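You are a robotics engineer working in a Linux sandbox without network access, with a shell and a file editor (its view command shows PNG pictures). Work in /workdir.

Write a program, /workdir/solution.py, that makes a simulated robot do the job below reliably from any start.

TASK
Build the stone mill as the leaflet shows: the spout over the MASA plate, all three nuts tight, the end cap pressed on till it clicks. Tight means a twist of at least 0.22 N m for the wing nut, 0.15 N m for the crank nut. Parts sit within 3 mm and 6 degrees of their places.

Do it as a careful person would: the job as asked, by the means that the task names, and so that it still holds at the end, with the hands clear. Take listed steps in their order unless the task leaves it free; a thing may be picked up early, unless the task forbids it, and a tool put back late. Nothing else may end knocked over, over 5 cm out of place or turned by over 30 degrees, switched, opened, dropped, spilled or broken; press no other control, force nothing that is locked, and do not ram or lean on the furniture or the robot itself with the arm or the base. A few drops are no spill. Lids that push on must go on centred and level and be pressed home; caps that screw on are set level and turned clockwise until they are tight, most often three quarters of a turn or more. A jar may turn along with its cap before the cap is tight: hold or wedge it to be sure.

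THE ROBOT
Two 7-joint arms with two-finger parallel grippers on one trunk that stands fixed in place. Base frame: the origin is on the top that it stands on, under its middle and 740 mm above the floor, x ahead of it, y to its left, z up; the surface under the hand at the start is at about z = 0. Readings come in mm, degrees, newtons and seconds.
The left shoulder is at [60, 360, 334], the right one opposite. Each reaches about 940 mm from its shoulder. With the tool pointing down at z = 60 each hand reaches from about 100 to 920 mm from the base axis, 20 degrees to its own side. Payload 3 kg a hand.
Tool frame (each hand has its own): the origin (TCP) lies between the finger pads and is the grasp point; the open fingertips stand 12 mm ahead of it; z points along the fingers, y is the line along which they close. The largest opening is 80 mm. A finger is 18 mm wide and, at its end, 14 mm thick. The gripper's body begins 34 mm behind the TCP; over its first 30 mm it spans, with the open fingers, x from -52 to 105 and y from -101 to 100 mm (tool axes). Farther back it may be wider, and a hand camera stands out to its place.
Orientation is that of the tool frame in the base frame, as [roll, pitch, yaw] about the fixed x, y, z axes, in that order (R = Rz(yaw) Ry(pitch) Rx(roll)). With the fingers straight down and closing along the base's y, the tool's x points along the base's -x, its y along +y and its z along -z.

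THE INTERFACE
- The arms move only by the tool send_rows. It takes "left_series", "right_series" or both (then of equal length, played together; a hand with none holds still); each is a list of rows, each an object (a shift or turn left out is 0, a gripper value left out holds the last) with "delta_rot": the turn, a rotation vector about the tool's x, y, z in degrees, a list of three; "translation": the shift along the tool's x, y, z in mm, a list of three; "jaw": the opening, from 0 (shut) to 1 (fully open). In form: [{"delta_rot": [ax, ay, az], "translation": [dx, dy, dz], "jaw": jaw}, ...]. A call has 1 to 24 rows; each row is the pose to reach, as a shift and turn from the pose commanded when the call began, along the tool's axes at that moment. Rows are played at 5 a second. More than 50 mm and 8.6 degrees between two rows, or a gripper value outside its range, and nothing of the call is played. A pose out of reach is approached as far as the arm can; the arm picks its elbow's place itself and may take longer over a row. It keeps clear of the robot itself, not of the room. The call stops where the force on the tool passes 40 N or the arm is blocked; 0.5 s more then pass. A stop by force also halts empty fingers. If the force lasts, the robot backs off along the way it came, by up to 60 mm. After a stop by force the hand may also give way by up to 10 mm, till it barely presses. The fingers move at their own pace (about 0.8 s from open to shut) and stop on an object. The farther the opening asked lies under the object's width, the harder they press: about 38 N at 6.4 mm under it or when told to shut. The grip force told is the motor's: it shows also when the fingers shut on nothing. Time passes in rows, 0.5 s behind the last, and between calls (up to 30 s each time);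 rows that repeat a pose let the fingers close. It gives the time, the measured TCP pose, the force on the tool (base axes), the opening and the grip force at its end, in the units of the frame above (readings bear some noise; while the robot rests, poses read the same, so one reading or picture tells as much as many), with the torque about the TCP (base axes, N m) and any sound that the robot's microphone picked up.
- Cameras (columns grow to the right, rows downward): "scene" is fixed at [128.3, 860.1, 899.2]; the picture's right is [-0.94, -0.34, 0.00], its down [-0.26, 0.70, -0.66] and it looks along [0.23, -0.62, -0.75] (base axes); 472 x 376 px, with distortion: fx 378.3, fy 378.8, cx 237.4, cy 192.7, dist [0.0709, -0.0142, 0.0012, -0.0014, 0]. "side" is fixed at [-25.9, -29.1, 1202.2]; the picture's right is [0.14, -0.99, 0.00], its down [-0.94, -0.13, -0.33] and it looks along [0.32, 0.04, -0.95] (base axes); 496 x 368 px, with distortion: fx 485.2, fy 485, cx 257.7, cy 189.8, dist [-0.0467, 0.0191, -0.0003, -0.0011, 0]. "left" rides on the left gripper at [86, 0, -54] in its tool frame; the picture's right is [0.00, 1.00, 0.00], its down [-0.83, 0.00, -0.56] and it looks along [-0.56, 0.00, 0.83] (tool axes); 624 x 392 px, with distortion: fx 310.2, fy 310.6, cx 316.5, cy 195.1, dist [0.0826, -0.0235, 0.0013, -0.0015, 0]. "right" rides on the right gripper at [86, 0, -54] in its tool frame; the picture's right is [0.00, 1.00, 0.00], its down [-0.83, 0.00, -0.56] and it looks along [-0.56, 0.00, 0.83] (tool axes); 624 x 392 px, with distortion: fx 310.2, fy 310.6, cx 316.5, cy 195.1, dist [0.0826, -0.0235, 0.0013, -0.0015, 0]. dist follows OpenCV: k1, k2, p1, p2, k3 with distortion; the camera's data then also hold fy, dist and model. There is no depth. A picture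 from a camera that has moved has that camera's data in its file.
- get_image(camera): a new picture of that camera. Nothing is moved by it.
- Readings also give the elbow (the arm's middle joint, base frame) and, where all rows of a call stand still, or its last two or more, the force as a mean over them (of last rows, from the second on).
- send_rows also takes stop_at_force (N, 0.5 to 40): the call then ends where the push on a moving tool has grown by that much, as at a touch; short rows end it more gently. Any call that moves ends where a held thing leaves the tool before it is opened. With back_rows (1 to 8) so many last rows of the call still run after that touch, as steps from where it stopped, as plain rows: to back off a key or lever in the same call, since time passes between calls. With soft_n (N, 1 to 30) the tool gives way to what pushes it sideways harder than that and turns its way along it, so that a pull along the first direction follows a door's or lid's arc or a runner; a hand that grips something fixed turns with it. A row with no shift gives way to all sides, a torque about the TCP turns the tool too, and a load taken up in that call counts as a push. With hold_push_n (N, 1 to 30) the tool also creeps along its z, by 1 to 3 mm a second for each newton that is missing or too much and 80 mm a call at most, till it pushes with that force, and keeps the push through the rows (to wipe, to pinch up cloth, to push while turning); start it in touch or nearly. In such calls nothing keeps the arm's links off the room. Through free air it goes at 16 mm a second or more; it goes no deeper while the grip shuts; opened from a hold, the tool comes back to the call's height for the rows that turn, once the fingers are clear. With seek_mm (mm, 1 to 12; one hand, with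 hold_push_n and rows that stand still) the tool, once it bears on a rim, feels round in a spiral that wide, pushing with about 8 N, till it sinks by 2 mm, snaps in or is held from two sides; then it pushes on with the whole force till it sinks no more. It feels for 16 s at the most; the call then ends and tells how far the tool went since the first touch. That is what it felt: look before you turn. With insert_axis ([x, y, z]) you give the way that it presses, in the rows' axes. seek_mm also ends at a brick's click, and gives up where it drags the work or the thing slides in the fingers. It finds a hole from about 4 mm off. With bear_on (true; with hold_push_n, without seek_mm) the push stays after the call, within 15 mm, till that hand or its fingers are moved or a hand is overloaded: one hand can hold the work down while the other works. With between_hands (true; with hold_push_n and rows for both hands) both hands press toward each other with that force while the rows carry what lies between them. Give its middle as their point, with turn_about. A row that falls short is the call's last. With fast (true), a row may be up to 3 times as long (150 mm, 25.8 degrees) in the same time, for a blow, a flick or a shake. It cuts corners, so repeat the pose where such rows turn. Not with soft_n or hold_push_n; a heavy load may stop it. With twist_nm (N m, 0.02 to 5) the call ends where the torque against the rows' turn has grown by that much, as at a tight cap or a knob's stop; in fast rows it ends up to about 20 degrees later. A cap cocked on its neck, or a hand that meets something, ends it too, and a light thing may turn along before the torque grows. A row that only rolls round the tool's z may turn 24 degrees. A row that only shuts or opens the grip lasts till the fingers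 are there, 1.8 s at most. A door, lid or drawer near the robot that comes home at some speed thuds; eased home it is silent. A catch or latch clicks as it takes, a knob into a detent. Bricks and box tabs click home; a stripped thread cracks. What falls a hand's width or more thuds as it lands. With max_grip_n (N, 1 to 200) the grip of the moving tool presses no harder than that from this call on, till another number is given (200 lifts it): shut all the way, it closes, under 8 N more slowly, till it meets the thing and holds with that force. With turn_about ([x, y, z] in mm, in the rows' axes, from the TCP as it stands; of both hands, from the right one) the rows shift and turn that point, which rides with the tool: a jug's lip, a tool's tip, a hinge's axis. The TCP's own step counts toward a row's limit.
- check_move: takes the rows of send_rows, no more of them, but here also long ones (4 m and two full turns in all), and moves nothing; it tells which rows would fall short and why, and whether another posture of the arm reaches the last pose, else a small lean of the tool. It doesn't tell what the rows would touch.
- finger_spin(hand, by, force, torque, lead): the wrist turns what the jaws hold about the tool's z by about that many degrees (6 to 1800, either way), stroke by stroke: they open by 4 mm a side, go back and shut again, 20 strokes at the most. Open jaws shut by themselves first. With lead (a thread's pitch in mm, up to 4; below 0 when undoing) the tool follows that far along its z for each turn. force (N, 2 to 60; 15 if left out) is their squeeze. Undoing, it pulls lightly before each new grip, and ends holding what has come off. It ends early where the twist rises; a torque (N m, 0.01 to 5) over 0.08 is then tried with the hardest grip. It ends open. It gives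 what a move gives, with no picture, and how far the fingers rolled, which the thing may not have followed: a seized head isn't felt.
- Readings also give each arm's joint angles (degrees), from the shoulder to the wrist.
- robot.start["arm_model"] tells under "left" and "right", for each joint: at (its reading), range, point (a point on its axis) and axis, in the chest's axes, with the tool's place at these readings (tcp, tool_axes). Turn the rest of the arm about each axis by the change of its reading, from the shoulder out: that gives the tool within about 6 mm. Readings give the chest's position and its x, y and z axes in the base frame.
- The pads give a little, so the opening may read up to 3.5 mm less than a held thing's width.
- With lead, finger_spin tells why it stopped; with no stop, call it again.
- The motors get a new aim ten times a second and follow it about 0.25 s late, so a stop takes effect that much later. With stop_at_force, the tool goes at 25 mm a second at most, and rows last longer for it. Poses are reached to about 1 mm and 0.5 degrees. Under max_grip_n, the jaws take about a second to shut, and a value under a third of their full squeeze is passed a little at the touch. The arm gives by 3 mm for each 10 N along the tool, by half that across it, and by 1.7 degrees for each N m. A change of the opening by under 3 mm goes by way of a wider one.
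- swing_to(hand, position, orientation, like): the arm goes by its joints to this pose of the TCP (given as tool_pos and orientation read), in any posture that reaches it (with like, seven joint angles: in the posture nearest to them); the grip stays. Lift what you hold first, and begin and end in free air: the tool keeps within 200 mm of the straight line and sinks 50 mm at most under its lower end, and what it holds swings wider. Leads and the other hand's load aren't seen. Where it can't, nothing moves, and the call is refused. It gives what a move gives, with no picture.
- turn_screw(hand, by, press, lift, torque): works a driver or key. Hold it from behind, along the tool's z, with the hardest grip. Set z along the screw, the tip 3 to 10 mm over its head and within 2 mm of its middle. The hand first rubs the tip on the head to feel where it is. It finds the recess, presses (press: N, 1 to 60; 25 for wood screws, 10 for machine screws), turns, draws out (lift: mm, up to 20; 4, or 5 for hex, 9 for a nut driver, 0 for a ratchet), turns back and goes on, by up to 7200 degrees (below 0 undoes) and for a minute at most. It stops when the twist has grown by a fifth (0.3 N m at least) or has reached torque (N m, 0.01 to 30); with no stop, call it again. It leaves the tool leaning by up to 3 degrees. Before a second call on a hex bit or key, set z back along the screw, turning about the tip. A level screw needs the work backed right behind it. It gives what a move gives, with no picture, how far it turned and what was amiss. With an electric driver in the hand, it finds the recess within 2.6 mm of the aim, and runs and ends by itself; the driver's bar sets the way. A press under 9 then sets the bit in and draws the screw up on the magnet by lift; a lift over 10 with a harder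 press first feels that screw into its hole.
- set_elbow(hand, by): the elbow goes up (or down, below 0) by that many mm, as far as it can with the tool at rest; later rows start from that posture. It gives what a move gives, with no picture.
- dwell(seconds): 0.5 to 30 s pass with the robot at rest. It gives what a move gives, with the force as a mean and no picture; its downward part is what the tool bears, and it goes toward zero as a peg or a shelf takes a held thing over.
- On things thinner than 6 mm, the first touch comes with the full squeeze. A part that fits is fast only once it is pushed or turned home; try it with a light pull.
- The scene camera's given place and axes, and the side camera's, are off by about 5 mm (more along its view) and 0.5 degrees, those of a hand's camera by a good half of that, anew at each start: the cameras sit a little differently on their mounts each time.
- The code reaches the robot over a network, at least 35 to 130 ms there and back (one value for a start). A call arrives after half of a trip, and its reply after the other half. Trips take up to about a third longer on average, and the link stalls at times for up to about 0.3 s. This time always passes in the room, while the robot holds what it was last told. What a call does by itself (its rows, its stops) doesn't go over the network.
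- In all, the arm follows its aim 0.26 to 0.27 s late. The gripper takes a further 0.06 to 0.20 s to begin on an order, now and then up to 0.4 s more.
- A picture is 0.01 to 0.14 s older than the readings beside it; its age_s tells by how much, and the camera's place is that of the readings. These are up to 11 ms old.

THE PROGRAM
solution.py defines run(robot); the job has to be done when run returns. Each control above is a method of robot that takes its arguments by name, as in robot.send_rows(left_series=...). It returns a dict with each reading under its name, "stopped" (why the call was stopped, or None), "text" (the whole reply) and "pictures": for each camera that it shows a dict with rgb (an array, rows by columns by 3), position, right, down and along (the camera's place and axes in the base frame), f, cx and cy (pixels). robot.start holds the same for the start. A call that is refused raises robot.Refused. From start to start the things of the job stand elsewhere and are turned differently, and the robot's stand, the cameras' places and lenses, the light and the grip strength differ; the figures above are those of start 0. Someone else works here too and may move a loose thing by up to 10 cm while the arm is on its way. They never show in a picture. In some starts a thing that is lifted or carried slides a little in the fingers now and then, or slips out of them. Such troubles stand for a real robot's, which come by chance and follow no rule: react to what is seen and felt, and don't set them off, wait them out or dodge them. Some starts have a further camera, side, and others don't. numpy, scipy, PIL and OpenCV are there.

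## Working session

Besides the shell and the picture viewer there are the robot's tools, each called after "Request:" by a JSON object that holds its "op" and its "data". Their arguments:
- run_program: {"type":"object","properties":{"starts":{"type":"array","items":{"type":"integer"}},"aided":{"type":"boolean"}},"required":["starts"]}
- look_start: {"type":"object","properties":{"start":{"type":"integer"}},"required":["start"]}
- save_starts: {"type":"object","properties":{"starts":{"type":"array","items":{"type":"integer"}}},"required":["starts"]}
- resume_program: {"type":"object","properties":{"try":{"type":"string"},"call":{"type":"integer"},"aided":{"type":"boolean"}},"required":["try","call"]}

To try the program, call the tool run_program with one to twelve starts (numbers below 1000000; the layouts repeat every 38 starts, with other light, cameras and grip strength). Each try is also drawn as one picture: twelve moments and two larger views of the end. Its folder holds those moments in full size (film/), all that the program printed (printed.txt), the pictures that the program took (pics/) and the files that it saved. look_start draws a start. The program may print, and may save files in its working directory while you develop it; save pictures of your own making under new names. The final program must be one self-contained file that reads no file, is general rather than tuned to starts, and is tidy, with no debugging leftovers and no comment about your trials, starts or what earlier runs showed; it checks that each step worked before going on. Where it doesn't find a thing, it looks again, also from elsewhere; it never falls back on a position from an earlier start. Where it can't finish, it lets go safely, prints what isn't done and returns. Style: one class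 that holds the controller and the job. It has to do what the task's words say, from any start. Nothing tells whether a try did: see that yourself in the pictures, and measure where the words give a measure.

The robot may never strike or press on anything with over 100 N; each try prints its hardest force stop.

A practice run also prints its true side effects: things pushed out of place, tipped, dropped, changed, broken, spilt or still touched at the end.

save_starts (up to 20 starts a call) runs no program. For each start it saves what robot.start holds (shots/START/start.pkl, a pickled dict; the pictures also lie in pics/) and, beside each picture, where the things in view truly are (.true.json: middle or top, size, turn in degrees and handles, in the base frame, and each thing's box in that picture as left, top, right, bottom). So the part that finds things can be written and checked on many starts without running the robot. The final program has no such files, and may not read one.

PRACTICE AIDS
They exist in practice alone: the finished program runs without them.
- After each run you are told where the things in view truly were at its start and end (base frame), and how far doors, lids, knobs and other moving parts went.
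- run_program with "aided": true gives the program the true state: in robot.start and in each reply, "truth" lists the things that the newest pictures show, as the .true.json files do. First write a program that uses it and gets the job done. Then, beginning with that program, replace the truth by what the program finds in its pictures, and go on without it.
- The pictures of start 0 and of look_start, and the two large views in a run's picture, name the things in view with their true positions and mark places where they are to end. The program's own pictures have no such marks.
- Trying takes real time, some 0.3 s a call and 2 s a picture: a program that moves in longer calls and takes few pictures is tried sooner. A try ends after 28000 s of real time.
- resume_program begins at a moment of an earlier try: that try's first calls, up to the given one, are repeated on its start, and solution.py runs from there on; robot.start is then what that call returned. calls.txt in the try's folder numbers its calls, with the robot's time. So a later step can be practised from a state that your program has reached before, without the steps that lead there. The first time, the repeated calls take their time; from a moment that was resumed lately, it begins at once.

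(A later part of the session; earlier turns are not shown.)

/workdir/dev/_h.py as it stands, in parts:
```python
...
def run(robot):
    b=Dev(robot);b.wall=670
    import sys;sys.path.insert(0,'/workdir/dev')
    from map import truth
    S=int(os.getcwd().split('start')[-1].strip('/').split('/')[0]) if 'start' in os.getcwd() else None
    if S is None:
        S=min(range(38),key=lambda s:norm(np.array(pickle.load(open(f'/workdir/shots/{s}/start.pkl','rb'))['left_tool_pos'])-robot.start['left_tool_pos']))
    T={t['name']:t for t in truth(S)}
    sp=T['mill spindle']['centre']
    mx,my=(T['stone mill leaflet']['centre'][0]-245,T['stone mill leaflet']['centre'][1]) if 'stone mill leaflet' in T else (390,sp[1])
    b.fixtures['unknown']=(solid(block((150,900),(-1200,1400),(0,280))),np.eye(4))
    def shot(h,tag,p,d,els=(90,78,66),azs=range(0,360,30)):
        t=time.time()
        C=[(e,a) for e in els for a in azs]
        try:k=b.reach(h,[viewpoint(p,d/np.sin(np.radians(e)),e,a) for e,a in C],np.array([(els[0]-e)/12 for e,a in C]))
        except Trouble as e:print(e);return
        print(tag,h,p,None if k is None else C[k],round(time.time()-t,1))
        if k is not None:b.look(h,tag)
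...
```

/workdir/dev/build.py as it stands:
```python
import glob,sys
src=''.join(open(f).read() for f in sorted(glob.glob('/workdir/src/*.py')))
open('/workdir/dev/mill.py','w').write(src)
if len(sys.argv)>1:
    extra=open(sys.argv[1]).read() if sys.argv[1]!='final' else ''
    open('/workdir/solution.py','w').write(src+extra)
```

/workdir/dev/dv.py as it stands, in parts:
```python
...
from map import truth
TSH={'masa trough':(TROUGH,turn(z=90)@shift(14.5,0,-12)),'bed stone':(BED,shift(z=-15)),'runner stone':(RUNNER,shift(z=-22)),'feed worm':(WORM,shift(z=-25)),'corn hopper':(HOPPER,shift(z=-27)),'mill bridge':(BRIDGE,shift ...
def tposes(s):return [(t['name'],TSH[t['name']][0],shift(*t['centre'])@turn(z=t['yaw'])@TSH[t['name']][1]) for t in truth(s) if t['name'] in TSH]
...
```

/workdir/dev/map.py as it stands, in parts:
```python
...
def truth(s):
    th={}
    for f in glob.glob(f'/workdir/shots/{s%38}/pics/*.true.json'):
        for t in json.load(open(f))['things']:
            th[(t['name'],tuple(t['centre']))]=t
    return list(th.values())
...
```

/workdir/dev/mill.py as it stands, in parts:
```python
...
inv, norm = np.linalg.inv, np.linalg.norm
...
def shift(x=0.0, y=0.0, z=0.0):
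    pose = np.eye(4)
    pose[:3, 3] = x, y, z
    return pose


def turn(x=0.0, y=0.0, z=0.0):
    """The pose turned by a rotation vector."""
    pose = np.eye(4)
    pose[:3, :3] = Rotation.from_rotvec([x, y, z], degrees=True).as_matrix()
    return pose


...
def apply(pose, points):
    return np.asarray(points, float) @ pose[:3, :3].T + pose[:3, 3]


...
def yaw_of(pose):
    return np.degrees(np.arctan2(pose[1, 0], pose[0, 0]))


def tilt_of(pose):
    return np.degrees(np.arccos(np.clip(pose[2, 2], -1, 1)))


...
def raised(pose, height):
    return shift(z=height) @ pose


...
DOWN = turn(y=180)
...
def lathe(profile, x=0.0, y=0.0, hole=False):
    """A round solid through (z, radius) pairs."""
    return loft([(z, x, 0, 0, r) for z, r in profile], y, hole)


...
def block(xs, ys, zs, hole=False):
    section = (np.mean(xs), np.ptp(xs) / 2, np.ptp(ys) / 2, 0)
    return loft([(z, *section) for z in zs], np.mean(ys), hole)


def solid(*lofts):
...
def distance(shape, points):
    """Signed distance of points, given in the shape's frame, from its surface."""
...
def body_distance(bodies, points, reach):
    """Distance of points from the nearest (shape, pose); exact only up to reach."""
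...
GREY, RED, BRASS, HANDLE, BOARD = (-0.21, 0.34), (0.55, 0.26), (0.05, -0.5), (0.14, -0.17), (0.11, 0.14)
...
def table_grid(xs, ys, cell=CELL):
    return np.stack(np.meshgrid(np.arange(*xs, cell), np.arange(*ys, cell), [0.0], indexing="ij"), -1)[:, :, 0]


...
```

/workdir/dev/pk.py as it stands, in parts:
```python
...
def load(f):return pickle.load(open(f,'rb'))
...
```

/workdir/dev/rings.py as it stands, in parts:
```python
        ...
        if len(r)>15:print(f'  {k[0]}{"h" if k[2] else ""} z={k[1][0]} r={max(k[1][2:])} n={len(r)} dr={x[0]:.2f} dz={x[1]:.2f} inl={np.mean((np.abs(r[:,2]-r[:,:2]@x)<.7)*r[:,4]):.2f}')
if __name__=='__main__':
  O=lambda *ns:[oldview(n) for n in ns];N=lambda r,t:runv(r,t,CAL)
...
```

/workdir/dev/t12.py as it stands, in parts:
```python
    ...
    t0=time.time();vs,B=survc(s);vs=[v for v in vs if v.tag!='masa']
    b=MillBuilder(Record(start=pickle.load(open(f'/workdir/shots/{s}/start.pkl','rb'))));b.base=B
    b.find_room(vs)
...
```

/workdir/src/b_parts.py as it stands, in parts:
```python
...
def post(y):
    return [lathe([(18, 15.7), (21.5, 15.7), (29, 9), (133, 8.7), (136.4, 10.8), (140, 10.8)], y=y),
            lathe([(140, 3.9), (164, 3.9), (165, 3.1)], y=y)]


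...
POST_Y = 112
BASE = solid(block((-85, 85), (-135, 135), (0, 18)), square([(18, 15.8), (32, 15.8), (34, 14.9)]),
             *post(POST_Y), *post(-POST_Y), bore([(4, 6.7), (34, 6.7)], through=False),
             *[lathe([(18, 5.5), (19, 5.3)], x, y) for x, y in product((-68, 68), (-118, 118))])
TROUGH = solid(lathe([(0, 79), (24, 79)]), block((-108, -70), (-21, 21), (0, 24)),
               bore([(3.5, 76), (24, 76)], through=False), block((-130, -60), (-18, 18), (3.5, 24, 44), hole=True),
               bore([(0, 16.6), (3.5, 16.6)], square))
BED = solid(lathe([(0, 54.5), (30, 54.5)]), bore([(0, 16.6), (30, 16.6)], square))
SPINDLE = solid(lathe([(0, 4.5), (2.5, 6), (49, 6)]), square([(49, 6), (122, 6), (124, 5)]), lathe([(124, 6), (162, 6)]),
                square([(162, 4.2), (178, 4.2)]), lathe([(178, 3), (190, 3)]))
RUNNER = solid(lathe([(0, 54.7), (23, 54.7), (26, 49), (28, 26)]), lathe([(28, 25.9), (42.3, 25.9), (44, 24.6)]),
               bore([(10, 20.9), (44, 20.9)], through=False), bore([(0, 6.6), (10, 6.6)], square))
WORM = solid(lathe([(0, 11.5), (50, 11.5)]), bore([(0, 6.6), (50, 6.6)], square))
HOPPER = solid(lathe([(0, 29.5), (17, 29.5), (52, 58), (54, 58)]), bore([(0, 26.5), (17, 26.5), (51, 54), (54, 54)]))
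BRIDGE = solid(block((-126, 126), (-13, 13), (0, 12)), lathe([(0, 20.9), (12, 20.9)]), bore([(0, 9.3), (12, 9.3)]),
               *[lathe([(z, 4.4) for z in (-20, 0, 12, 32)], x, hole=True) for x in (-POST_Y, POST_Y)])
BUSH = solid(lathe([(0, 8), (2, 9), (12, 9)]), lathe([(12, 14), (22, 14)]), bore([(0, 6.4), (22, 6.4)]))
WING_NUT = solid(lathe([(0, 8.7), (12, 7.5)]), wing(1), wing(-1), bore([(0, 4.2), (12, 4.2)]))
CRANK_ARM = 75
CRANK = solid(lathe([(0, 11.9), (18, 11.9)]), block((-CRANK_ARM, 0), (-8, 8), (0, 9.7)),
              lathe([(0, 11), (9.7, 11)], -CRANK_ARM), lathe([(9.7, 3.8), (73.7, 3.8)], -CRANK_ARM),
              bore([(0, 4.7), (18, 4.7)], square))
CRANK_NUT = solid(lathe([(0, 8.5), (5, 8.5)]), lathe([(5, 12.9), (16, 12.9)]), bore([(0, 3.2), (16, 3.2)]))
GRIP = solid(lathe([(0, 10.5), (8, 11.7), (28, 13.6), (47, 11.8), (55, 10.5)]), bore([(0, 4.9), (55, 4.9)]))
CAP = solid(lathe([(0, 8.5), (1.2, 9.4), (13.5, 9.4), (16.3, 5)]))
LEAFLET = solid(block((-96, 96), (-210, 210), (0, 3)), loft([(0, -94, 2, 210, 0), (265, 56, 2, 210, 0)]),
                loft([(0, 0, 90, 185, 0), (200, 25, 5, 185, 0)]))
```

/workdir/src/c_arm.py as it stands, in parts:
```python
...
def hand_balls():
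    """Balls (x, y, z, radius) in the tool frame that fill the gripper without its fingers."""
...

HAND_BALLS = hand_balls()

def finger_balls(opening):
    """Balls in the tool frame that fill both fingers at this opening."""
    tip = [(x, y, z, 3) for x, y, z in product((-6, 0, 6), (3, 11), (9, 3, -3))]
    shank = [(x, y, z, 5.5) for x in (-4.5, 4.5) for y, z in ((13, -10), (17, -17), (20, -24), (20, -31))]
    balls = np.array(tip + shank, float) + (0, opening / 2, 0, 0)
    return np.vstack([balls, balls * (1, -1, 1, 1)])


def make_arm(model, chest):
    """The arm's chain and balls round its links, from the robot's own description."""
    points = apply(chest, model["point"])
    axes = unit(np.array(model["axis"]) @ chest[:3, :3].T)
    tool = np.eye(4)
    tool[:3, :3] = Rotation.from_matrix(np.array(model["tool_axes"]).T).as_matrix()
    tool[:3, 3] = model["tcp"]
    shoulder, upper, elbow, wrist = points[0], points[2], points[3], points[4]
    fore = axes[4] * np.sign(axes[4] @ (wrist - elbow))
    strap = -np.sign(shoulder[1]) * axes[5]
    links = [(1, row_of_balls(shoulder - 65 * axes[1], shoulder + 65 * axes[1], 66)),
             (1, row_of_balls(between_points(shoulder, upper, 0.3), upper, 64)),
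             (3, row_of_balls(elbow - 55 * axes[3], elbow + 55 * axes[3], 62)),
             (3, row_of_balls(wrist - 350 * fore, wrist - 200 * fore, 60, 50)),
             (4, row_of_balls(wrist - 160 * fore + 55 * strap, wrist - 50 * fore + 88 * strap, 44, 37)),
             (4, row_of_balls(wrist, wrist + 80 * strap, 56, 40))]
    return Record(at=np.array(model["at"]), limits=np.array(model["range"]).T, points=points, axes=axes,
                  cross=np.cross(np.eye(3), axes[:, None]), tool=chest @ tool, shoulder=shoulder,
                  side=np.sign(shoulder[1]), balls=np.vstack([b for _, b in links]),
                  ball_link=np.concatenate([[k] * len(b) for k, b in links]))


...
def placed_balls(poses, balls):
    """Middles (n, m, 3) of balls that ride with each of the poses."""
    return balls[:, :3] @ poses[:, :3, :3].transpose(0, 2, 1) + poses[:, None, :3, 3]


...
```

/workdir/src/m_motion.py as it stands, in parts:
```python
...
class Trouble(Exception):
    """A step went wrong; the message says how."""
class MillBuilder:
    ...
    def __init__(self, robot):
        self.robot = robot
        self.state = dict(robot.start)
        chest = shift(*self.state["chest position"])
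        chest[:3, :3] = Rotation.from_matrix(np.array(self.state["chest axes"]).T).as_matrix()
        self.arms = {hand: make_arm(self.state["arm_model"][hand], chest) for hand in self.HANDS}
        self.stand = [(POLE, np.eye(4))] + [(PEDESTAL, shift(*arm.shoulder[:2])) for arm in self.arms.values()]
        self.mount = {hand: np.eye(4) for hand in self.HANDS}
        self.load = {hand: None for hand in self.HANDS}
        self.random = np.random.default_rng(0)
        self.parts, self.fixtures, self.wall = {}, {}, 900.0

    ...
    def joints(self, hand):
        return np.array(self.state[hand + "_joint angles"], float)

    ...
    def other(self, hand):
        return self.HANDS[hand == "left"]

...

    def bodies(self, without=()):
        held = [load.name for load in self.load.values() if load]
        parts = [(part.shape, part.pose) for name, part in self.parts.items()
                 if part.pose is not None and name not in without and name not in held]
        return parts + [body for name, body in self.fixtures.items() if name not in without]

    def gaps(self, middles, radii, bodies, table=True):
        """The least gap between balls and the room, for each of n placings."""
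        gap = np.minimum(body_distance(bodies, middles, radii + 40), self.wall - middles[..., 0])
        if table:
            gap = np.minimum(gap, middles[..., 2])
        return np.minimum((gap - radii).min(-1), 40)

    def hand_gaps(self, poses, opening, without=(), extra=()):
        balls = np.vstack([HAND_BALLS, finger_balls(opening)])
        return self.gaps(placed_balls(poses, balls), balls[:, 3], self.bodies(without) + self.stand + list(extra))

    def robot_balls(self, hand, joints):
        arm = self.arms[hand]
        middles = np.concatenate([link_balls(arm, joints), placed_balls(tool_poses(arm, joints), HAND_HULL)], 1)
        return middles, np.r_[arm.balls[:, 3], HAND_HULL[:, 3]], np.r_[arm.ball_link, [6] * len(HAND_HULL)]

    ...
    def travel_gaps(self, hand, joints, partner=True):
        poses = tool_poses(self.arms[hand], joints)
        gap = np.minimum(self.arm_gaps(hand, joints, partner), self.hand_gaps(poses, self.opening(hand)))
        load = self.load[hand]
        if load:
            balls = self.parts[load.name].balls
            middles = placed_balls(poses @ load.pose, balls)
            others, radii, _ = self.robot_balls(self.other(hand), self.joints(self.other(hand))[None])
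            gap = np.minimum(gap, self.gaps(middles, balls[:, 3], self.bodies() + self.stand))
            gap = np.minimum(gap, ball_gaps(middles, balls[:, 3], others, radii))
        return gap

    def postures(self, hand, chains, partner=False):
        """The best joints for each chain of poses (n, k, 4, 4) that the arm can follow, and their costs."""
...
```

```bash
cd /workdir; cat > src/f_kinds.py <<'E'


# ---------------------------------------------------------------- the kinds of parts and how to hold them

def pinch(point, azimuth, lean, width, cost=0.0, spare=16, roll=0.0):
    """A grasp in a part's frame. The fingers close across the azimuth; a positive lean lifts the camera."""
    pose = shift(*point) @ turn(z=azimuth) @ turn(x=roll) @ turn(y=lean) @ DOWN
    return Record(pose=pose, width=width, opening=min(width + spare, 80), cost=cost)


def over(floor, lean):
    """The height of the tool when its leaning fingertips are just over a floor."""
    return floor + TIP * np.cos(np.radians(lean)) + 9 * abs(np.sin(np.radians(lean)))


def round_pinches(floor, width, leans, step=15, best=0):
    return [pinch((0, 0, over(floor, lean)), azimuth, lean, width, abs(lean - best) / 25)
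            for azimuth, lean in product(range(0, 360, step), leans)]


def turned(grasp, angle):
    return Record(**{**vars(grasp), "pose": turn(z=angle) @ grasp.pose})


def filling(shape):
    """Balls that cover the shape, for keeping it clear of things while it is carried."""
    step = np.clip(norm(shape.high - shape.low) / 14, 5, 13)
    axes = [np.linspace(low + 2, high - 2, int((high - low) / step) + 2) for low, high in zip(shape.low, shape.high)]
    points = np.array(list(product(*axes)))
    points = points[distance(shape, points) < 0.45 * step]
    return np.c_[points, np.full(len(points), 0.4 * step)]


def kind(shape, colours, level, period, grasps, outline_period=None, rest=np.eye(4)):
    """level is the height at which it shows best; period is the turn that leaves it as it was, 0 if any does."""
    return Record(shape=shape, colours=colours, level=level, period=period, grasps=grasps, rest=rest,
                  balls=filling(shape), outline_period=period if outline_period is None else outline_period)


SIDES = (0, 180)
LEANS = (0, 20, -20, 40, -40, 55)
KINDS = {
    "trough": kind(TROUGH, (GREY,), 12, 360, [
        turned(pinch((0, 77.5, over(7, lean)), side, lean, 3, abs(lean) / 20, 24), angle)
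        for angle, side, lean in product(range(120, 421, 10), SIDES, (0, 20, -20))]),
    "runner stone": kind(RUNNER, (GREY, RED), 26, 90, round_pinches(29, 52, (42, 50, 58, 64), 5, 55), 0),
    "bed stone": kind(BED, (GREY,), 26, 90, [
        turned(pinch((0, 35.5, over(14.5, lean)), side, lean, 38, abs(lean) / 15, 14), angle)
        for angle, side, lean in product(range(0, 360, 90), SIDES, (0, 12, -12))], 0),
    "hopper": kind(HOPPER, (GREY,), 42, 0, [
        turned(pinch((0, 52.5, 48), side, lean, 3, abs(lean) / 20, 50, 39 if side else -39), angle)
        for angle, side, lean in product(range(0, 360, 15), SIDES, (0, 20, -20))]),
    "bridge": kind(BRIDGE, (RED,), 12, 180, [
        pinch((x, 0, over(1, lean)), side, lean, 26, abs(lean) / 30 + abs(x) / 40)
        for x, side, lean in product((-55, -45, -35, 35, 45, 55), SIDES, (0, 15, -15, 30, -30))]),
    "spindle": kind(SPINDLE, (GREY,), 12, 90, [
        turned(pinch((np.sign(lean) * (over(1, 90 - abs(lean)) - 6), 0, z), 0, lean, 12, (z > 125) + abs(lean) / 60), angle)
        for angle, z, lean in product(range(0, 360, 90), (108, 143), (-90, -75, -60, -48, 68, 78, 90))],
        360, shift(-95, 0, 6) @ turn(y=90)),
    "crank": kind(CRANK, (RED,), 12, 360, [
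        pinch((x, 0, over(floor, lean)), side, lean, width, abs(lean) / 25 + (x == 0) / 2)
        for (x, floor, width), side, lean in product(((-30, 1, 16), (0, 3, 24)), SIDES, LEANS)]),
    "feed worm": kind(WORM, (GREY,), 42, 90, round_pinches(30, 25, (0, 25, 45, 55, 65), 5, 50), 0),
    "grip": kind(GRIP, (HANDLE,), 42, 0, round_pinches(24, 26, LEANS)),
    "bush": kind(BUSH, (BRASS,), 12, 0, round_pinches(12.5, 28, LEANS)),
    "crank nut": kind(CRANK_NUT, (BRASS,), 12, 0, round_pinches(5, 26, LEANS)),
    "wing nut": kind(WING_NUT, (GREY,), 12, 180, round_pinches(2, 17, LEANS, 180)),
    "end cap": kind(CAP, (GREY,), 12, 0, round_pinches(2, 19, LEANS)),
}
E
python3 - <<'E'
s=open('/workdir/src/c_arm.py').read()
a=s.index('HAND_BALLS = hand_balls()');b=s.index('def make_arm')
s=s[:a]+'''def finger_balls():
    """Balls in the tool frame that fill both fingers when they are shut."""
    tip = [(x, y, z, 3) for x, y, z in product((-6, 0, 6), (3, 11), (TIP - 3, 3, -3))]
    shank = [(x, y, z, 5.5) for x in (-4.5, 4.5) for y, z in ((13, -10), (17, -17), (20, -24), (20, -31))]
    return np.vstack([tip + shank, np.array(tip + shank) * (1, -1, 1, 1)])


TIP = 12.0
HAND_BALLS, FINGER_BALLS = hand_balls(), finger_balls()


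def placed_fingers(poses, openings):
    spread = np.sign(FINGER_BALLS[:, 1:2]) * poses[:, None, :3, 1] * np.reshape(openings, (-1, 1, 1)) / 2
    return placed_balls(poses, FINGER_BALLS) + spread


'''+s[b:]
open('/workdir/src/c_arm.py','w').write(s)
s=open('/workdir/src/m_motion.py').read()
a=s.index('    def bodies(self');b=s.index('    def robot_balls')
s=s[:a]+'''    def bodies(self, without=()):
        held = [load.part.name for load in self.load.values() if load]
        parts = [(part.shape, part.pose) for name, part in self.parts.items()
                 if part.pose is not None and name not in without and name not in held]
        return parts + list(self.fixtures.values())

    def gaps(self, middles, radii, bodies, floor=0.0):
        """The least gap between balls and the room, for each of n placings."""
        gap = np.minimum(body_distance(bodies, middles, radii + 40), self.wall - middles[..., 0])
        gap = np.minimum(gap, middles[..., 2] - floor)
        if self.clutter:
            cells = np.moveaxis(middles - self.clutter.corner, -1, 0) / self.clutter.cell
            gap = np.minimum(gap, ndimage.map_coordinates(self.clutter.distances, cells, order=1, cval=1e3))
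        return np.minimum((gap - radii).min(-1), 40)

    def hand_gaps(self, poses, openings):
        bodies = self.bodies() + self.stand
        return np.minimum(self.gaps(placed_balls(poses, HAND_BALLS), HAND_BALLS[:, 3], bodies),
                          self.gaps(placed_fingers(poses, openings), FINGER_BALLS[:, 3], bodies))

'''+s[b:]
s=s.replace("balls = self.parts[load.name].balls","balls = load.part.kind.balls")
s=s.replace("self.parts, self.fixtures, self.wall = {}, {}, 900.0","self.parts, self.fixtures, self.clutter, self.wall, self.base = {}, {}, None, 670.0, None")
open('/workdir/src/m_motion.py','w').write(s)
E
cat > src/o_plan.py <<'E'

    # ------------------------------------------------------------ choosing a hand and a grasp

    def grasp_gaps(self, part, pose, tools, openings, rise):
        """The room that the hand has on its way up from each tool pose, with the part standing at this pose."""
        near = [(part.shape, pose)] if pose is not None else []
        near += [(other.shape, other.pose) for other in self.parts.values() if other.seated and other is not part]
        loose = self.bodies([name for name, other in self.parts.items() if other.seated or other is part]) + self.stand
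        gap = np.full(len(tools), 40.0)
        for height in np.linspace(0, rise, int(rise / 14) + 2):
            rows = np.flatnonzero(gap > 0)
            if not len(rows):
                break
            poses = raised(tools[rows], height)
            fingers = placed_fingers(poses, openings[rows])
            gap[rows] = np.min([gap[rows], self.gaps(placed_balls(poses, HAND_BALLS), HAND_BALLS[:, 3], near + loose),
                                self.gaps(fingers, FINGER_BALLS[:, 3], loose, -20),
                                np.minimum(body_distance(near, fingers, 20), fingers[..., 2]).min(1) + 7], 0)
        return gap

    def stations(self, part, poses, grasps, rise):
        """For each hand and grasp, the cheapest way to hold the part at one of the poses, coming from above."""
        pairs = list(product(range(len(poses)), range(len(grasps))))
        tools = np.array([poses[i] @ grasps[k].pose for i, k in pairs])
        _, first, same = np.unique(np.round(tools[:, :3].reshape(len(tools), -1) * 4 + 0.123), True, True, axis=0)
        gap = np.zeros(len(first))
        for i, pose in enumerate(poses):
            rows = np.flatnonzero([pairs[j][0] == i for j in first])
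            openings = np.array([grasps[pairs[j][1]].opening for j in first[rows]])
            if len(rows):
                gap[rows] = self.grasp_gaps(part, pose, tools[first[rows]], openings, rise)
        roomy = np.flatnonzero(gap > 2)
        found = {}
        for hand in self.HANDS if len(roomy) else ():
            heights = np.linspace(rise, 0, int(rise / 60) + 2)
            chains = np.stack([raised(tools[first[roomy]], height) for height in heights], 1)
            joints, costs = np.zeros((len(first), 7)), np.full(len(first), np.inf)
            joints[roomy], costs[roomy] = self.postures(hand, chains)
            costs += (np.maximum(14 - gap, 0) / 7) ** 2
            for j in sorted(np.flatnonzero(np.isfinite(costs[same])), key=lambda j: -costs[same[j]]):
                found[hand, pairs[j][1]] = Record(pose=poses[pairs[j][0]], joints=joints[same[j]], cost=costs[same[j]])
        return found

    def best_transfer(self, grasps, starts, ends):
        transfers = [Record(hand=hand, grasp=grasps[k], start=starts[hand, k], end=ends[hand, k],
                            cost=grasps[k].cost + starts[hand, k].cost + ends[hand, k].cost
                            + np.abs(starts[hand, k].joints - ends[hand, k].joints)[[2, 4]].sum() / 150)
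                     for hand, k in starts if (hand, k) in ends]
        return min(transfers, key=lambda transfer: transfer.cost, default=None)

    def pick_rise(self, part):
        top = apply(part.pose, part.kind.balls[:, :3])[:, 2].max()
        return max(60.0, top + 15)

    def free_spots(self, part):
        """Places on the open table where the part can be put down, the handiest first."""
        size = norm(part.shape.high - part.shape.low) / 2
        spots = table_grid((180, 560), (self.base[1, 3] - 480, self.base[1, 3] + 400), 20).reshape(-1, 3)
        room = self.gaps((spots + (0, 0, 12))[:, None], np.array([size + 20]), self.bodies([part.name]) + self.stand, -500)
        spots, room = spots[room > 0], room[room > 0]
        costs = np.hypot(spots[:, 0] - 400, (spots[:, 1] - self.base[1, 3] / 2) / 2) / 100 - room / 20
        chosen = []
        for spot in spots[np.argsort(costs)]:
            if all(norm(spot - other) > 90 for other in chosen):
                chosen.append(spot)
        return chosen[:8]

    def plan_transfer(self, part, step):
        """The best way to take the part to its seat, or else to a spot from which there is one."""
        every = part.kind.grasps
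        grasps = [grasp for grasp in every if tilt_of(grasp.pose @ DOWN) <= step.most_lean]
        ends = self.stations(part, step.poses, grasps, step.rise)
        if not ends:
            raise Trouble(f"no hand can reach the seat of the {part.name}")
        useful = sorted({k for _, k in ends})
        starts = self.stations(part, [part.pose], [grasps[k] for k in useful], self.pick_rise(part))
        direct = self.best_transfer(grasps, {(hand, useful[k]): start for (hand, k), start in starts.items()}, ends)
        if direct and (direct.cost < 8 or part.relays):
            direct.final = True
            return direct
        starts = self.stations(part, [part.pose], every, self.pick_rise(part))
        best = None
        for spot in self.free_spots(part) if starts else ():
            relay = self.plan_relay(part, spot, starts, grasps, ends)
            if relay and (not best or relay.cost < best.cost):
                best = relay
            if best and best.cost < 5:
                break
        if direct and (not best or direct.cost < best.cost + 3):
            direct.final = True
            return direct
        if not best:
            raise Trouble(f"no hand can take hold of the {part.name}")
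        return best

    def plan_relay(self, part, spot, starts, grasps, ends):
        """The best transfer to a spot on the table; its cost includes the way on from there."""
        def handiest(options, family):
            return sorted({k for _, k in sorted(options, key=lambda key: options[key].cost + family[key[1]].cost)[:12]})

        every, best = part.kind.grasps, None
        first, second = handiest(starts, every), handiest(ends, grasps)
        onward = []
        for yaw in range(0, 360, 45) if part.kind.period else (0,):
            pose = shift(*spot) @ turn(z=yaw) @ part.kind.rest
            options = self.stations(part, [pose], [grasps[k] for k in second], self.pick_rise(part))
            onward.append((pose, self.best_transfer(grasps, {(hand, second[k]): v for (hand, k), v in options.items()}, ends)))
        for pose, rest in sorted((entry for entry in onward if entry[1]), key=lambda entry: entry[1].cost)[:3]:
            options = self.stations(part, like_poses(pose, part.kind), [every[k] for k in first], 40)
            relay = self.best_transfer(every, starts, {(hand, first[k]): v for (hand, k), v in options.items()})
            if relay and (not best or relay.cost + rest.cost < best.cost):
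                best = relay
                best.cost, best.final = relay.cost + rest.cost, False
        return best
E
cat >> src/f_kinds.py <<'E'


def like_poses(pose, sort):
    """The poses in which a part of this kind looks and fits the same."""
    return [pose @ turn(z=angle) for angle in range(0, 360, sort.period or 15)]
E
cat > src/p_steps.py <<'E'

    # ------------------------------------------------------------ where each part belongs

    def step_for(self, part):
        """The poses in which the part is seated, and how far above them it is still clear of its mate."""
        name, mill = part.sort, self.base
        spindle, crank = self.parts["spindle"], self.parts["crank"]
        axis = shift(*mill[:2, 3]) @ turn(z=yaw_of(spindle.pose)) if spindle.seated else mill
        top = SPINDLE_FOOT + SPINDLE.high[2]
        if name == "wing nut":
            taken = [other.pose[:3, 3] for other in self.parts.values() if other.sort == name and other.seated]
            posts = [mill @ shift(0, y, 152) for y in (POST_Y, -POST_Y)]
            seats, entry = [post for post in posts if all(norm(post[:3, 3] - place) > 50 for place in taken)], 165
        elif name in ("grip", "end cap"):
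            pin = crank.pose @ shift(-CRANK_ARM)
            seats, entry = [pin @ shift(z=9.7 if name == "grip" else 65)], pin[2, 3] + CRANK.high[2]
        else:
            frame, height, entry = {
                "trough": (mill, 18, 34), "bed stone": (mill, 21.5, 42), "spindle": (mill, SPINDLE_FOOT, 52),
                "runner stone": (axis, 51.5, top), "feed worm": (axis, 61.5, top), "hopper": (mill, 79.5, top),
                "bridge": (mill @ turn(z=90), 140, top), "bush": (mill, 140, top), "crank": (axis, SPINDLE_FOOT + 162, top),
                "crank nut": (mill, SPINDLE_FOOT + 180, top)}[name]
            seats = [raised(frame, height)]
        period = {"spindle": 5, "crank": 90, "wing nut": 15}.get(name, part.kind.period or 15)
        short = {"runner stone": 3, "feed worm": 6}.get(name, 0)
        return Record(poses=[seat @ shift(z=short) @ turn(z=angle) for seat in seats for angle in range(0, 360, period)],
                      short=short, entry=entry, rise=entry + 14 - seats[0][2, 3] - short,
                      most_lean=1 if name in ("wing nut", "crank nut", "end cap", "bush") else 180)
E
cat >> src/b_parts.py <<'E'
SPINDLE_FOOT = 4.0
E
cat >> src/n_see.py <<'E'

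    def new_part(self, name):
        sort = name if name in KINDS else name.split(" ", 1)[1]
        return Record(name=name, sort=sort, kind=KINDS[sort], shape=KINDS[sort].shape, pose=None, seated=False, relays=0)
E
python3 dev/build.py; cat > dev/t13.py <<'E'
from dv import *
NM={'masa trough':'trough','mill spindle':'spindle','corn hopper':'hopper','mill bridge':'bridge','bearing bush':'bush','mill crank':'crank','crank grip':'grip'}
ORDER=['trough','bed stone','spindle','runner stone','feed worm','hopper','bridge','bush','first wing nut','second wing nut','crank','crank nut','grip','end cap']
def world(s):
    b=MillBuilder(Record(start=pickle.load(open(f'/workdir/shots/{s}/start.pkl','rb'))))
    T={t['name']:t for t in truth(s)};sp=T['mill spindle']['centre']
    d=T.get('narrow divider')
    if d:bx,by=d['centre'][0]-30,d['centre'][1]+506
    else:bx,by={1:(335,30),5:(335,30),17:(335,30),18:(385,80),28:(385,280),29:(385,-20),31:(385,380)}[s]
    b.base=shift(bx,by);b.wall=bx+360;b.fixtures['base']=(BASE,b.base)
    L=T.get('stone mill leaflet');b.fixtures['leaflet']=(LEAFLET,shift(*L['centre'][:2])@turn(z=L['yaw']+90) if L else shift(bx+250,by))
    b.fixtures['div']=(solid(block((-96,96),(-55,2),(0,88)),lathe([(0,102),(52,60)],190,-194),lathe([(0,90),(58,60)],-60,-179)),shift(bx+30,by-506))
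    for n,sh,P in tposes(s):
        n=NM.get(n,n)
        if n=='wing nut':n='second wing nut' if 'first wing nut' in b.parts else 'first wing nut'
        b.parts[n]=b.new_part(n);b.parts[n].pose=P
    for h in b.HANDS:b.state[h+'_joint angles']=[-65,-15,0,115,0,80,-45]
    return b
if __name__=='__main__':
  for s in map(int,sys.argv[1:]):
    b=world(s);o=[];t0=time.time()
    for n in ORDER:
        if n not in b.parts:o.append(n+':none');continue
        p=b.parts[n];st=b.step_for(p);t=time.time();txt=''
        try:
            for k in range(3):
                tr=b.plan_transfer(p,st);T=tr.end.pose@tr.grasp.pose
                lean=np.degrees(np.arcsin(T[2,0])) if tilt_of(T@DOWN)<89 else 90*np.sign(T[2,0])
                txt+=f"{'>' if k else ''}{tr.hand[0]}{lean:.0f}{'b' if T[0,2]<-.3 else ''}({tr.start.cost:.0f},{tr.end.cost:.0f})"
                p.pose=tr.end.pose
                if tr.final:break
                p.relays+=1
        except Trouble as e:txt+='FAIL '+str(e)[:16];p.pose=st.poses[0]
        p.pose=raised(p.pose,-st.short);p.seated=True;o.append(f'{n.replace(" stone","").replace(" ","")[:7]} {txt}'+(f' {time.time()-t:.0f}s' if time.time()-t>8 else ''))
    print(s,b.base[:2,3].astype(int),f'{time.time()-t0:.0f}s',' | '.join(o),flush=True)
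E
export OMP_NUM_THREADS=1 OPENBLAS_NUM_THREADS=1; timeout 550 python3 dev/t13.py 0 3 6 > /tmp/o1 2>&1 & timeout 550 python3 dev/t13.py 13 10 5 > /tmp/o2 2>&1; wait; cat /tmp/o1 /tmp/o2
```

```text
0 [385  80] 43s trough l20(2,1) | bed l12(0,3) | spindle FAIL no hand can take | runner r42b(0,3) | feedwor r65b(4,0)>r55b(0,0) 16s | hopper r-0b(0,0) | bridge r-0(0,0) | bush r-20b(0,0)>r-0(0,2) | firstwi r-0(1,0) | secondw FAIL no hand can take | crank l-0(0,0) | cranknu l-0(0,0) | grip r20(0,0) | endcap r-0(0,0)
3 [385 380] 27s trough l-0(0,1) | bed l-12(0,4) | spindle FAIL no hand can take | runner l42b(0,3) | feedwor r25(1,0)>l55b(0,0) | hopper l-0b(0,0) | bridge r-15(0,0) | bush l-0(0,5) | firstwi l-0(0,2) | secondw FAIL no hand can take | crank r-0(0,0) | cranknu r-20(0,0)>l-0(0,3) | grip l20b(0,1) | endcap l-0(0,2)
6 [335  30] 40s trough r-0(0,2) | bed l12(0,3) | spindle FAIL no hand can take | runner r42b(0,3) | feedwor r55b(2,0)>r45b(0,1) 22s | hopper r-0b(0,0) | bridge r-0(0,0) | bush r-0(3,2) | firstwi r-0(1,0) | secondw l40(1,0)>l-0(1,0) | crank l-0(1,0) | cranknu r-0(0,0) | grip l20(0,0) | endcap r-0(1,0)
13 [385 480] 35s trough l-0(0,1) | bed l12(0,3) | spindle FAIL no hand can take | runner l42b(0,3) | feedwor l55b(2,0) | hopper l-0b(0,0) | bridge FAIL no hand can take | bush r-20(1,0)>l-0(0,4) 10s | firstwi l40b(1,0)>r-0(0,0) | secondw l-0(3,1) | crank l-0(0,1) | cranknu r-20(0,0)>l-0(1,2) | grip l20b(0,0) | endcap l-0(0,0)
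10 [ 385 -120] 27s trough r-0(0,1) | bed l12(0,3) | spindle FAIL no hand can take | runner r42b(0,3) | feedwor l25b(1,0)>l55b(0,0) | hopper r-0b(0,0) | bridge r-0(0,0) | bush l-0(1,2) | firstwi l-0(0,0) | secondw l-0(0,0) | crank r40b(2,0) | cranknu r-0(0,0) | grip r-40b(1,0) | endcap r-0(2,1)
5 [335  30] 27s trough r-20(0,2) | bed l12(0,3) | spindle FAIL no hand can take | runner r42b(1,3) | feedwor r55b(0,0) | hopper r-0b(0,0) | bridge r-0(0,0) | bush l-20(1,0)>r-0(1,2) | firstwi r-0(1,0) | secondw r20(0,0)>r-0(1,1) | crank FAIL no hand can take | cranknu r-0(2,0) | grip l20(0,0) | endcap l20(0,0)>r-0(1,0)
```

```bash
cd /workdir; python3 - <<'E'
s=open('/workdir/src/o_plan.py').read()
s=s.replace("np.round(tools[:, :3].reshape(len(tools), -1) * 4 + 0.123)","np.round(tools[:, :3].reshape(len(tools), -1) * 100 + 0.123)")
s=s.replace('''            gap[rows] = np.min([''','''            snug = np.minimum(body_distance(near, fingers, 20), fingers[..., 2]) - FINGER_BALLS[:, 3]
            gap[rows] = np.min([''')
s=s.replace('''                                self.gaps(fingers, FINGER_BALLS[:, 3], loose, -20),
                                np.minimum(body_distance(near, fingers, 20), fingers[..., 2]).min(1) + 7], 0)''','''                                self.gaps(fingers, FINGER_BALLS[:, 3], loose, -50), 100 * snug.min(1)], 0)''')
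open('/workdir/src/o_plan.py','w').write(s)
E
python3 dev/build.py; cat > dev/t14.py <<'E'
from t13 import *
b=world(0)
for n in('trough','bed stone'):p=b.parts[n];p.pose=b.step_for(p).poses[0];p.seated=True
p=b.parts['spindle'];st=b.step_for(p);G=p.kind.grasps[:14]
ends=b.stations(p,st.poses,G,st.rise)
starts=b.stations(p,[p.pose],p.kind.grasps,60)
print({k:round(v.cost,1) for k,v in ends.items()});print({k:round(v.cost,1) for k,v in starts.items()})
print(b.grasp_gaps(p,p.pose,np.array([p.pose@g.pose for g in p.kind.grasps]),np.full(56,28.),60).reshape(4,14))
print(p.pose)
E
python3 dev/t14.py
```

```text
{('left', 9): np.float64(0.2), ('left', 8): np.float64(4.8), ('left', 2): np.float64(1.3), ('left', 3): np.float64(2.0), ('left', 10): np.float64(0.2), ('left', 11): np.float64(1.2), ('left', 4): np.float64(1.2), ('left', 5): np.float64(1.1), ('left', 13): np.float64(1.1), ('left', 6): np.float64(1.4), ('left', 12): np.float64(1.2), ('right', 9): np.float64(0.2), ('right', 10): np.float64(0.2), ('right', 3): np.float64(2.1), ('right', 2): np.float64(1.3), ('right', 8): np.float64(3.5), ('right', 11): np.float64(0.8), ('right', 4): np.float64(0.9), ('right', 5): np.float64(0.8), ('right', 6): np.float64(1.3), ('right', 13): np.float64(0.9), ('right', 12): np.float64(0.8)}
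{}
[[-3750.   -3952.89 -3848.91 -3548.85  -664.13  -511.72  -507.12 -3750.   -3952.89 -3848.91 -3548.85  -506.28  -646.36  -560.64]
 [-3350.   -3350.   -3350.   -3350.   -3350.   -3350.   -3350.   -3350.   -3350.   -3350.   -3350.   -3350.   -3350.   -3350.  ]
 [ -507.12  -636.13  -680.66  -663.97 -3942.61 -3936.72 -3750.    -560.64  -602.12  -645.77  -585.29 -3942.61 -3936.72 -3750.  ]
 [-3350.   -3350.   -3350.   -3350.   -3350.   -3350.   -3350.   -3350.   -3350.   -3350.   -3350.   -3350.   -3350.   -3350.  ]]
[[ -0.    -0.97   0.22 228.4 ]
 [  0.    -0.22  -0.97 199.54]
 [  1.     0.     0.     6.  ]
 [  0.     0.     0.     1.  ]]
```

```bash
cd /workdir; cat > dev/t14.py <<'E'
from t13 import *
for s in (0,3,13,5):
  b=world(s)
  for n in('trough','bed stone','spindle'):p=b.parts[n];p.pose=b.step_for(p).poses[0];p.seated=True
  p=b.parts['runner stone'];print('layout',s)
  for short in (0,5,10):
    P=raised(b.base,51.5+short)
    for lean in (42,46,52,58,62,66,70):
      G=[pinch((0,0,over(29,lean)),a,lean,52) for a in (0,8,16,24,180,188,196,204)]
      T=np.array([P@g.pose for g in G])
      g=b.grasp_gaps(p,P,T,np.full(len(G),68.),150)
      o=''
      if short==5:
        for h in b.HANDS:o+=str(b.postures(h,np.stack([raised(T,k) for k in(150,75,0)],1)[[0,2,4,6]])[1].round(1))
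      if s==0 or short==5:print(short,lean,g.round(1) if s==0 else '',o)
E
python3 dev/t14.py
```

```text
layout 0
0 42 [-0.5 -0.5 -4.3 -9.  -0.5 -0.5 -4.3 -9. ] 
0 46 [ -2.8  -2.8  -5.  -10.4  -2.8  -2.8  -5.  -10.4] 
0 52 [-5.8 -5.8 -5.8 -8.3 -5.8 -5.8 -5.8 -8.3] 
0 58 [-4.5 -4.5 -4.5 -8.3 -4.5 -4.5 -4.5 -8.3] 
0 62 [-3.  -0.7 -1.3 -8.1  0.4  0.4 -1.3 -8.1] 
0 66 [-16.4 -14.1  -8.   -7.7   2.5   2.5  -0.6  -7.7] 
0 70 [-30.1 -27.7 -21.4 -11.4  -3.   -3.   -3.   -7.3] 
5 42 [ 3.8  3.1 -4.2 -8.8  3.8  3.1 -4.2 -8.8] [0.1 0.2 1.2 0.8][0.2 0.2 0.8 1.1]
5 46 [ 0.1  0.1 -3.5 -9.8  0.1  0.1 -3.5 -9.8] [0.2 0.2 1.3 0.9][0.2 0.2 0.8 1.2]
5 52 [ -0.8  -0.8  -3.8 -11.   -0.8  -0.8  -3.8 -11. ] [0.2 0.2 1.5 0.9][0.2 0.2 0.9 1.3]
5 58 [-0.2 -0.2 -0.2 -8.3 -0.2 -0.2 -0.2 -8.3] [0.2 0.2 1.7 0.9][0.3 0.2 0.9 1.3]
5 62 [-1.7  0.5  0.7 -8.1  3.3  3.3  0.7 -8.1] [0.2 0.2 1.8 0.9][0.3 0.2 1.  1.4]
5 66 [-14.  -11.6  -5.5  -7.7   2.5   2.5  -1.   -7.7] [0.2 0.2 1.9 0.9][0.3 0.2 1.  1.4]
5 70 [-27.6 -25.2 -18.9  -8.9  -3.   -3.   -3.   -7.3] [0.2 0.2 2.1 0.9][0.3 0.3 1.  1.4]
10 42 [ 5.1  4.  -2.9 -7.1  5.1  4.  -2.9 -7.1] 
10 46 [ 5.   3.7 -3.  -9.1  5.   3.7 -3.  -9.1] 
10 52 [  4.2   4.2  -2.  -10.4   4.2   4.2  -2.  -10.4] 
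10 58 [  4.4   4.4  -2.3 -10.8   4.4   4.4  -2.3 -10.8] 
10 62 [ 0.   2.1 -0.3 -8.   4.1  4.1 -0.3 -8. ] 
10 66 [-11.5  -9.1  -3.   -7.7   2.5   2.5   1.5  -7.7] 
10 70 [-25.2 -22.7 -16.4  -7.3  -3.   -3.   -3.   -7.3] 
layout 3
5 42  [0.1 0.1 inf inf][inf inf inf inf]
5 46  [0.1 0.1 inf inf][inf inf inf inf]
5 52  [0.1 0.1 inf inf][inf inf inf inf]
5 58  [0.1 0.1 inf inf][inf inf inf inf]
5 62  [0.1 0.1 inf inf][inf inf inf inf]
5 66  [0.1 0.1 inf inf][inf inf inf inf]
5 70  [0.1 0.1 inf inf][inf inf inf inf]
layout 13
5 42  [0.1 0.1 inf inf][inf inf inf inf]
5 46  [0.1 0.1 inf inf][inf inf inf inf]
5 52  [0.1 0.1 5.4 inf][inf inf inf inf]
5 58  [0.1 0.1 inf inf][inf inf inf inf]
5 62  [0.1 0.1 inf inf][inf inf inf inf]
5 66  [0.1 0.1 inf inf][inf inf inf inf]
5 70  [0.1 0.1 inf inf][inf inf inf inf]
layout 5
5 42  [0.2 0.2 1.  0.7][0.2 0.2 0.8 1.2]
5 46  [0.2 0.2 1.  0.7][0.2 0.2 0.9 1.2]
5 52  [0.2 0.3 1.  0.7][0.2 0.2 0.9 1.3]
5 58  [0.2 0.3 1.1 0.7][0.2 0.2 0.9 1.3]
5 62  [0.2 0.3 1.2 0.7][0.2 0.2 1.  1.4]
5 66  [0.2 0.3 1.3 0.7][0.3 0.2 1.  1.4]
5 70  [0.2 0.3 1.3 0.7][0.3 0.2 1.  1.4]
```

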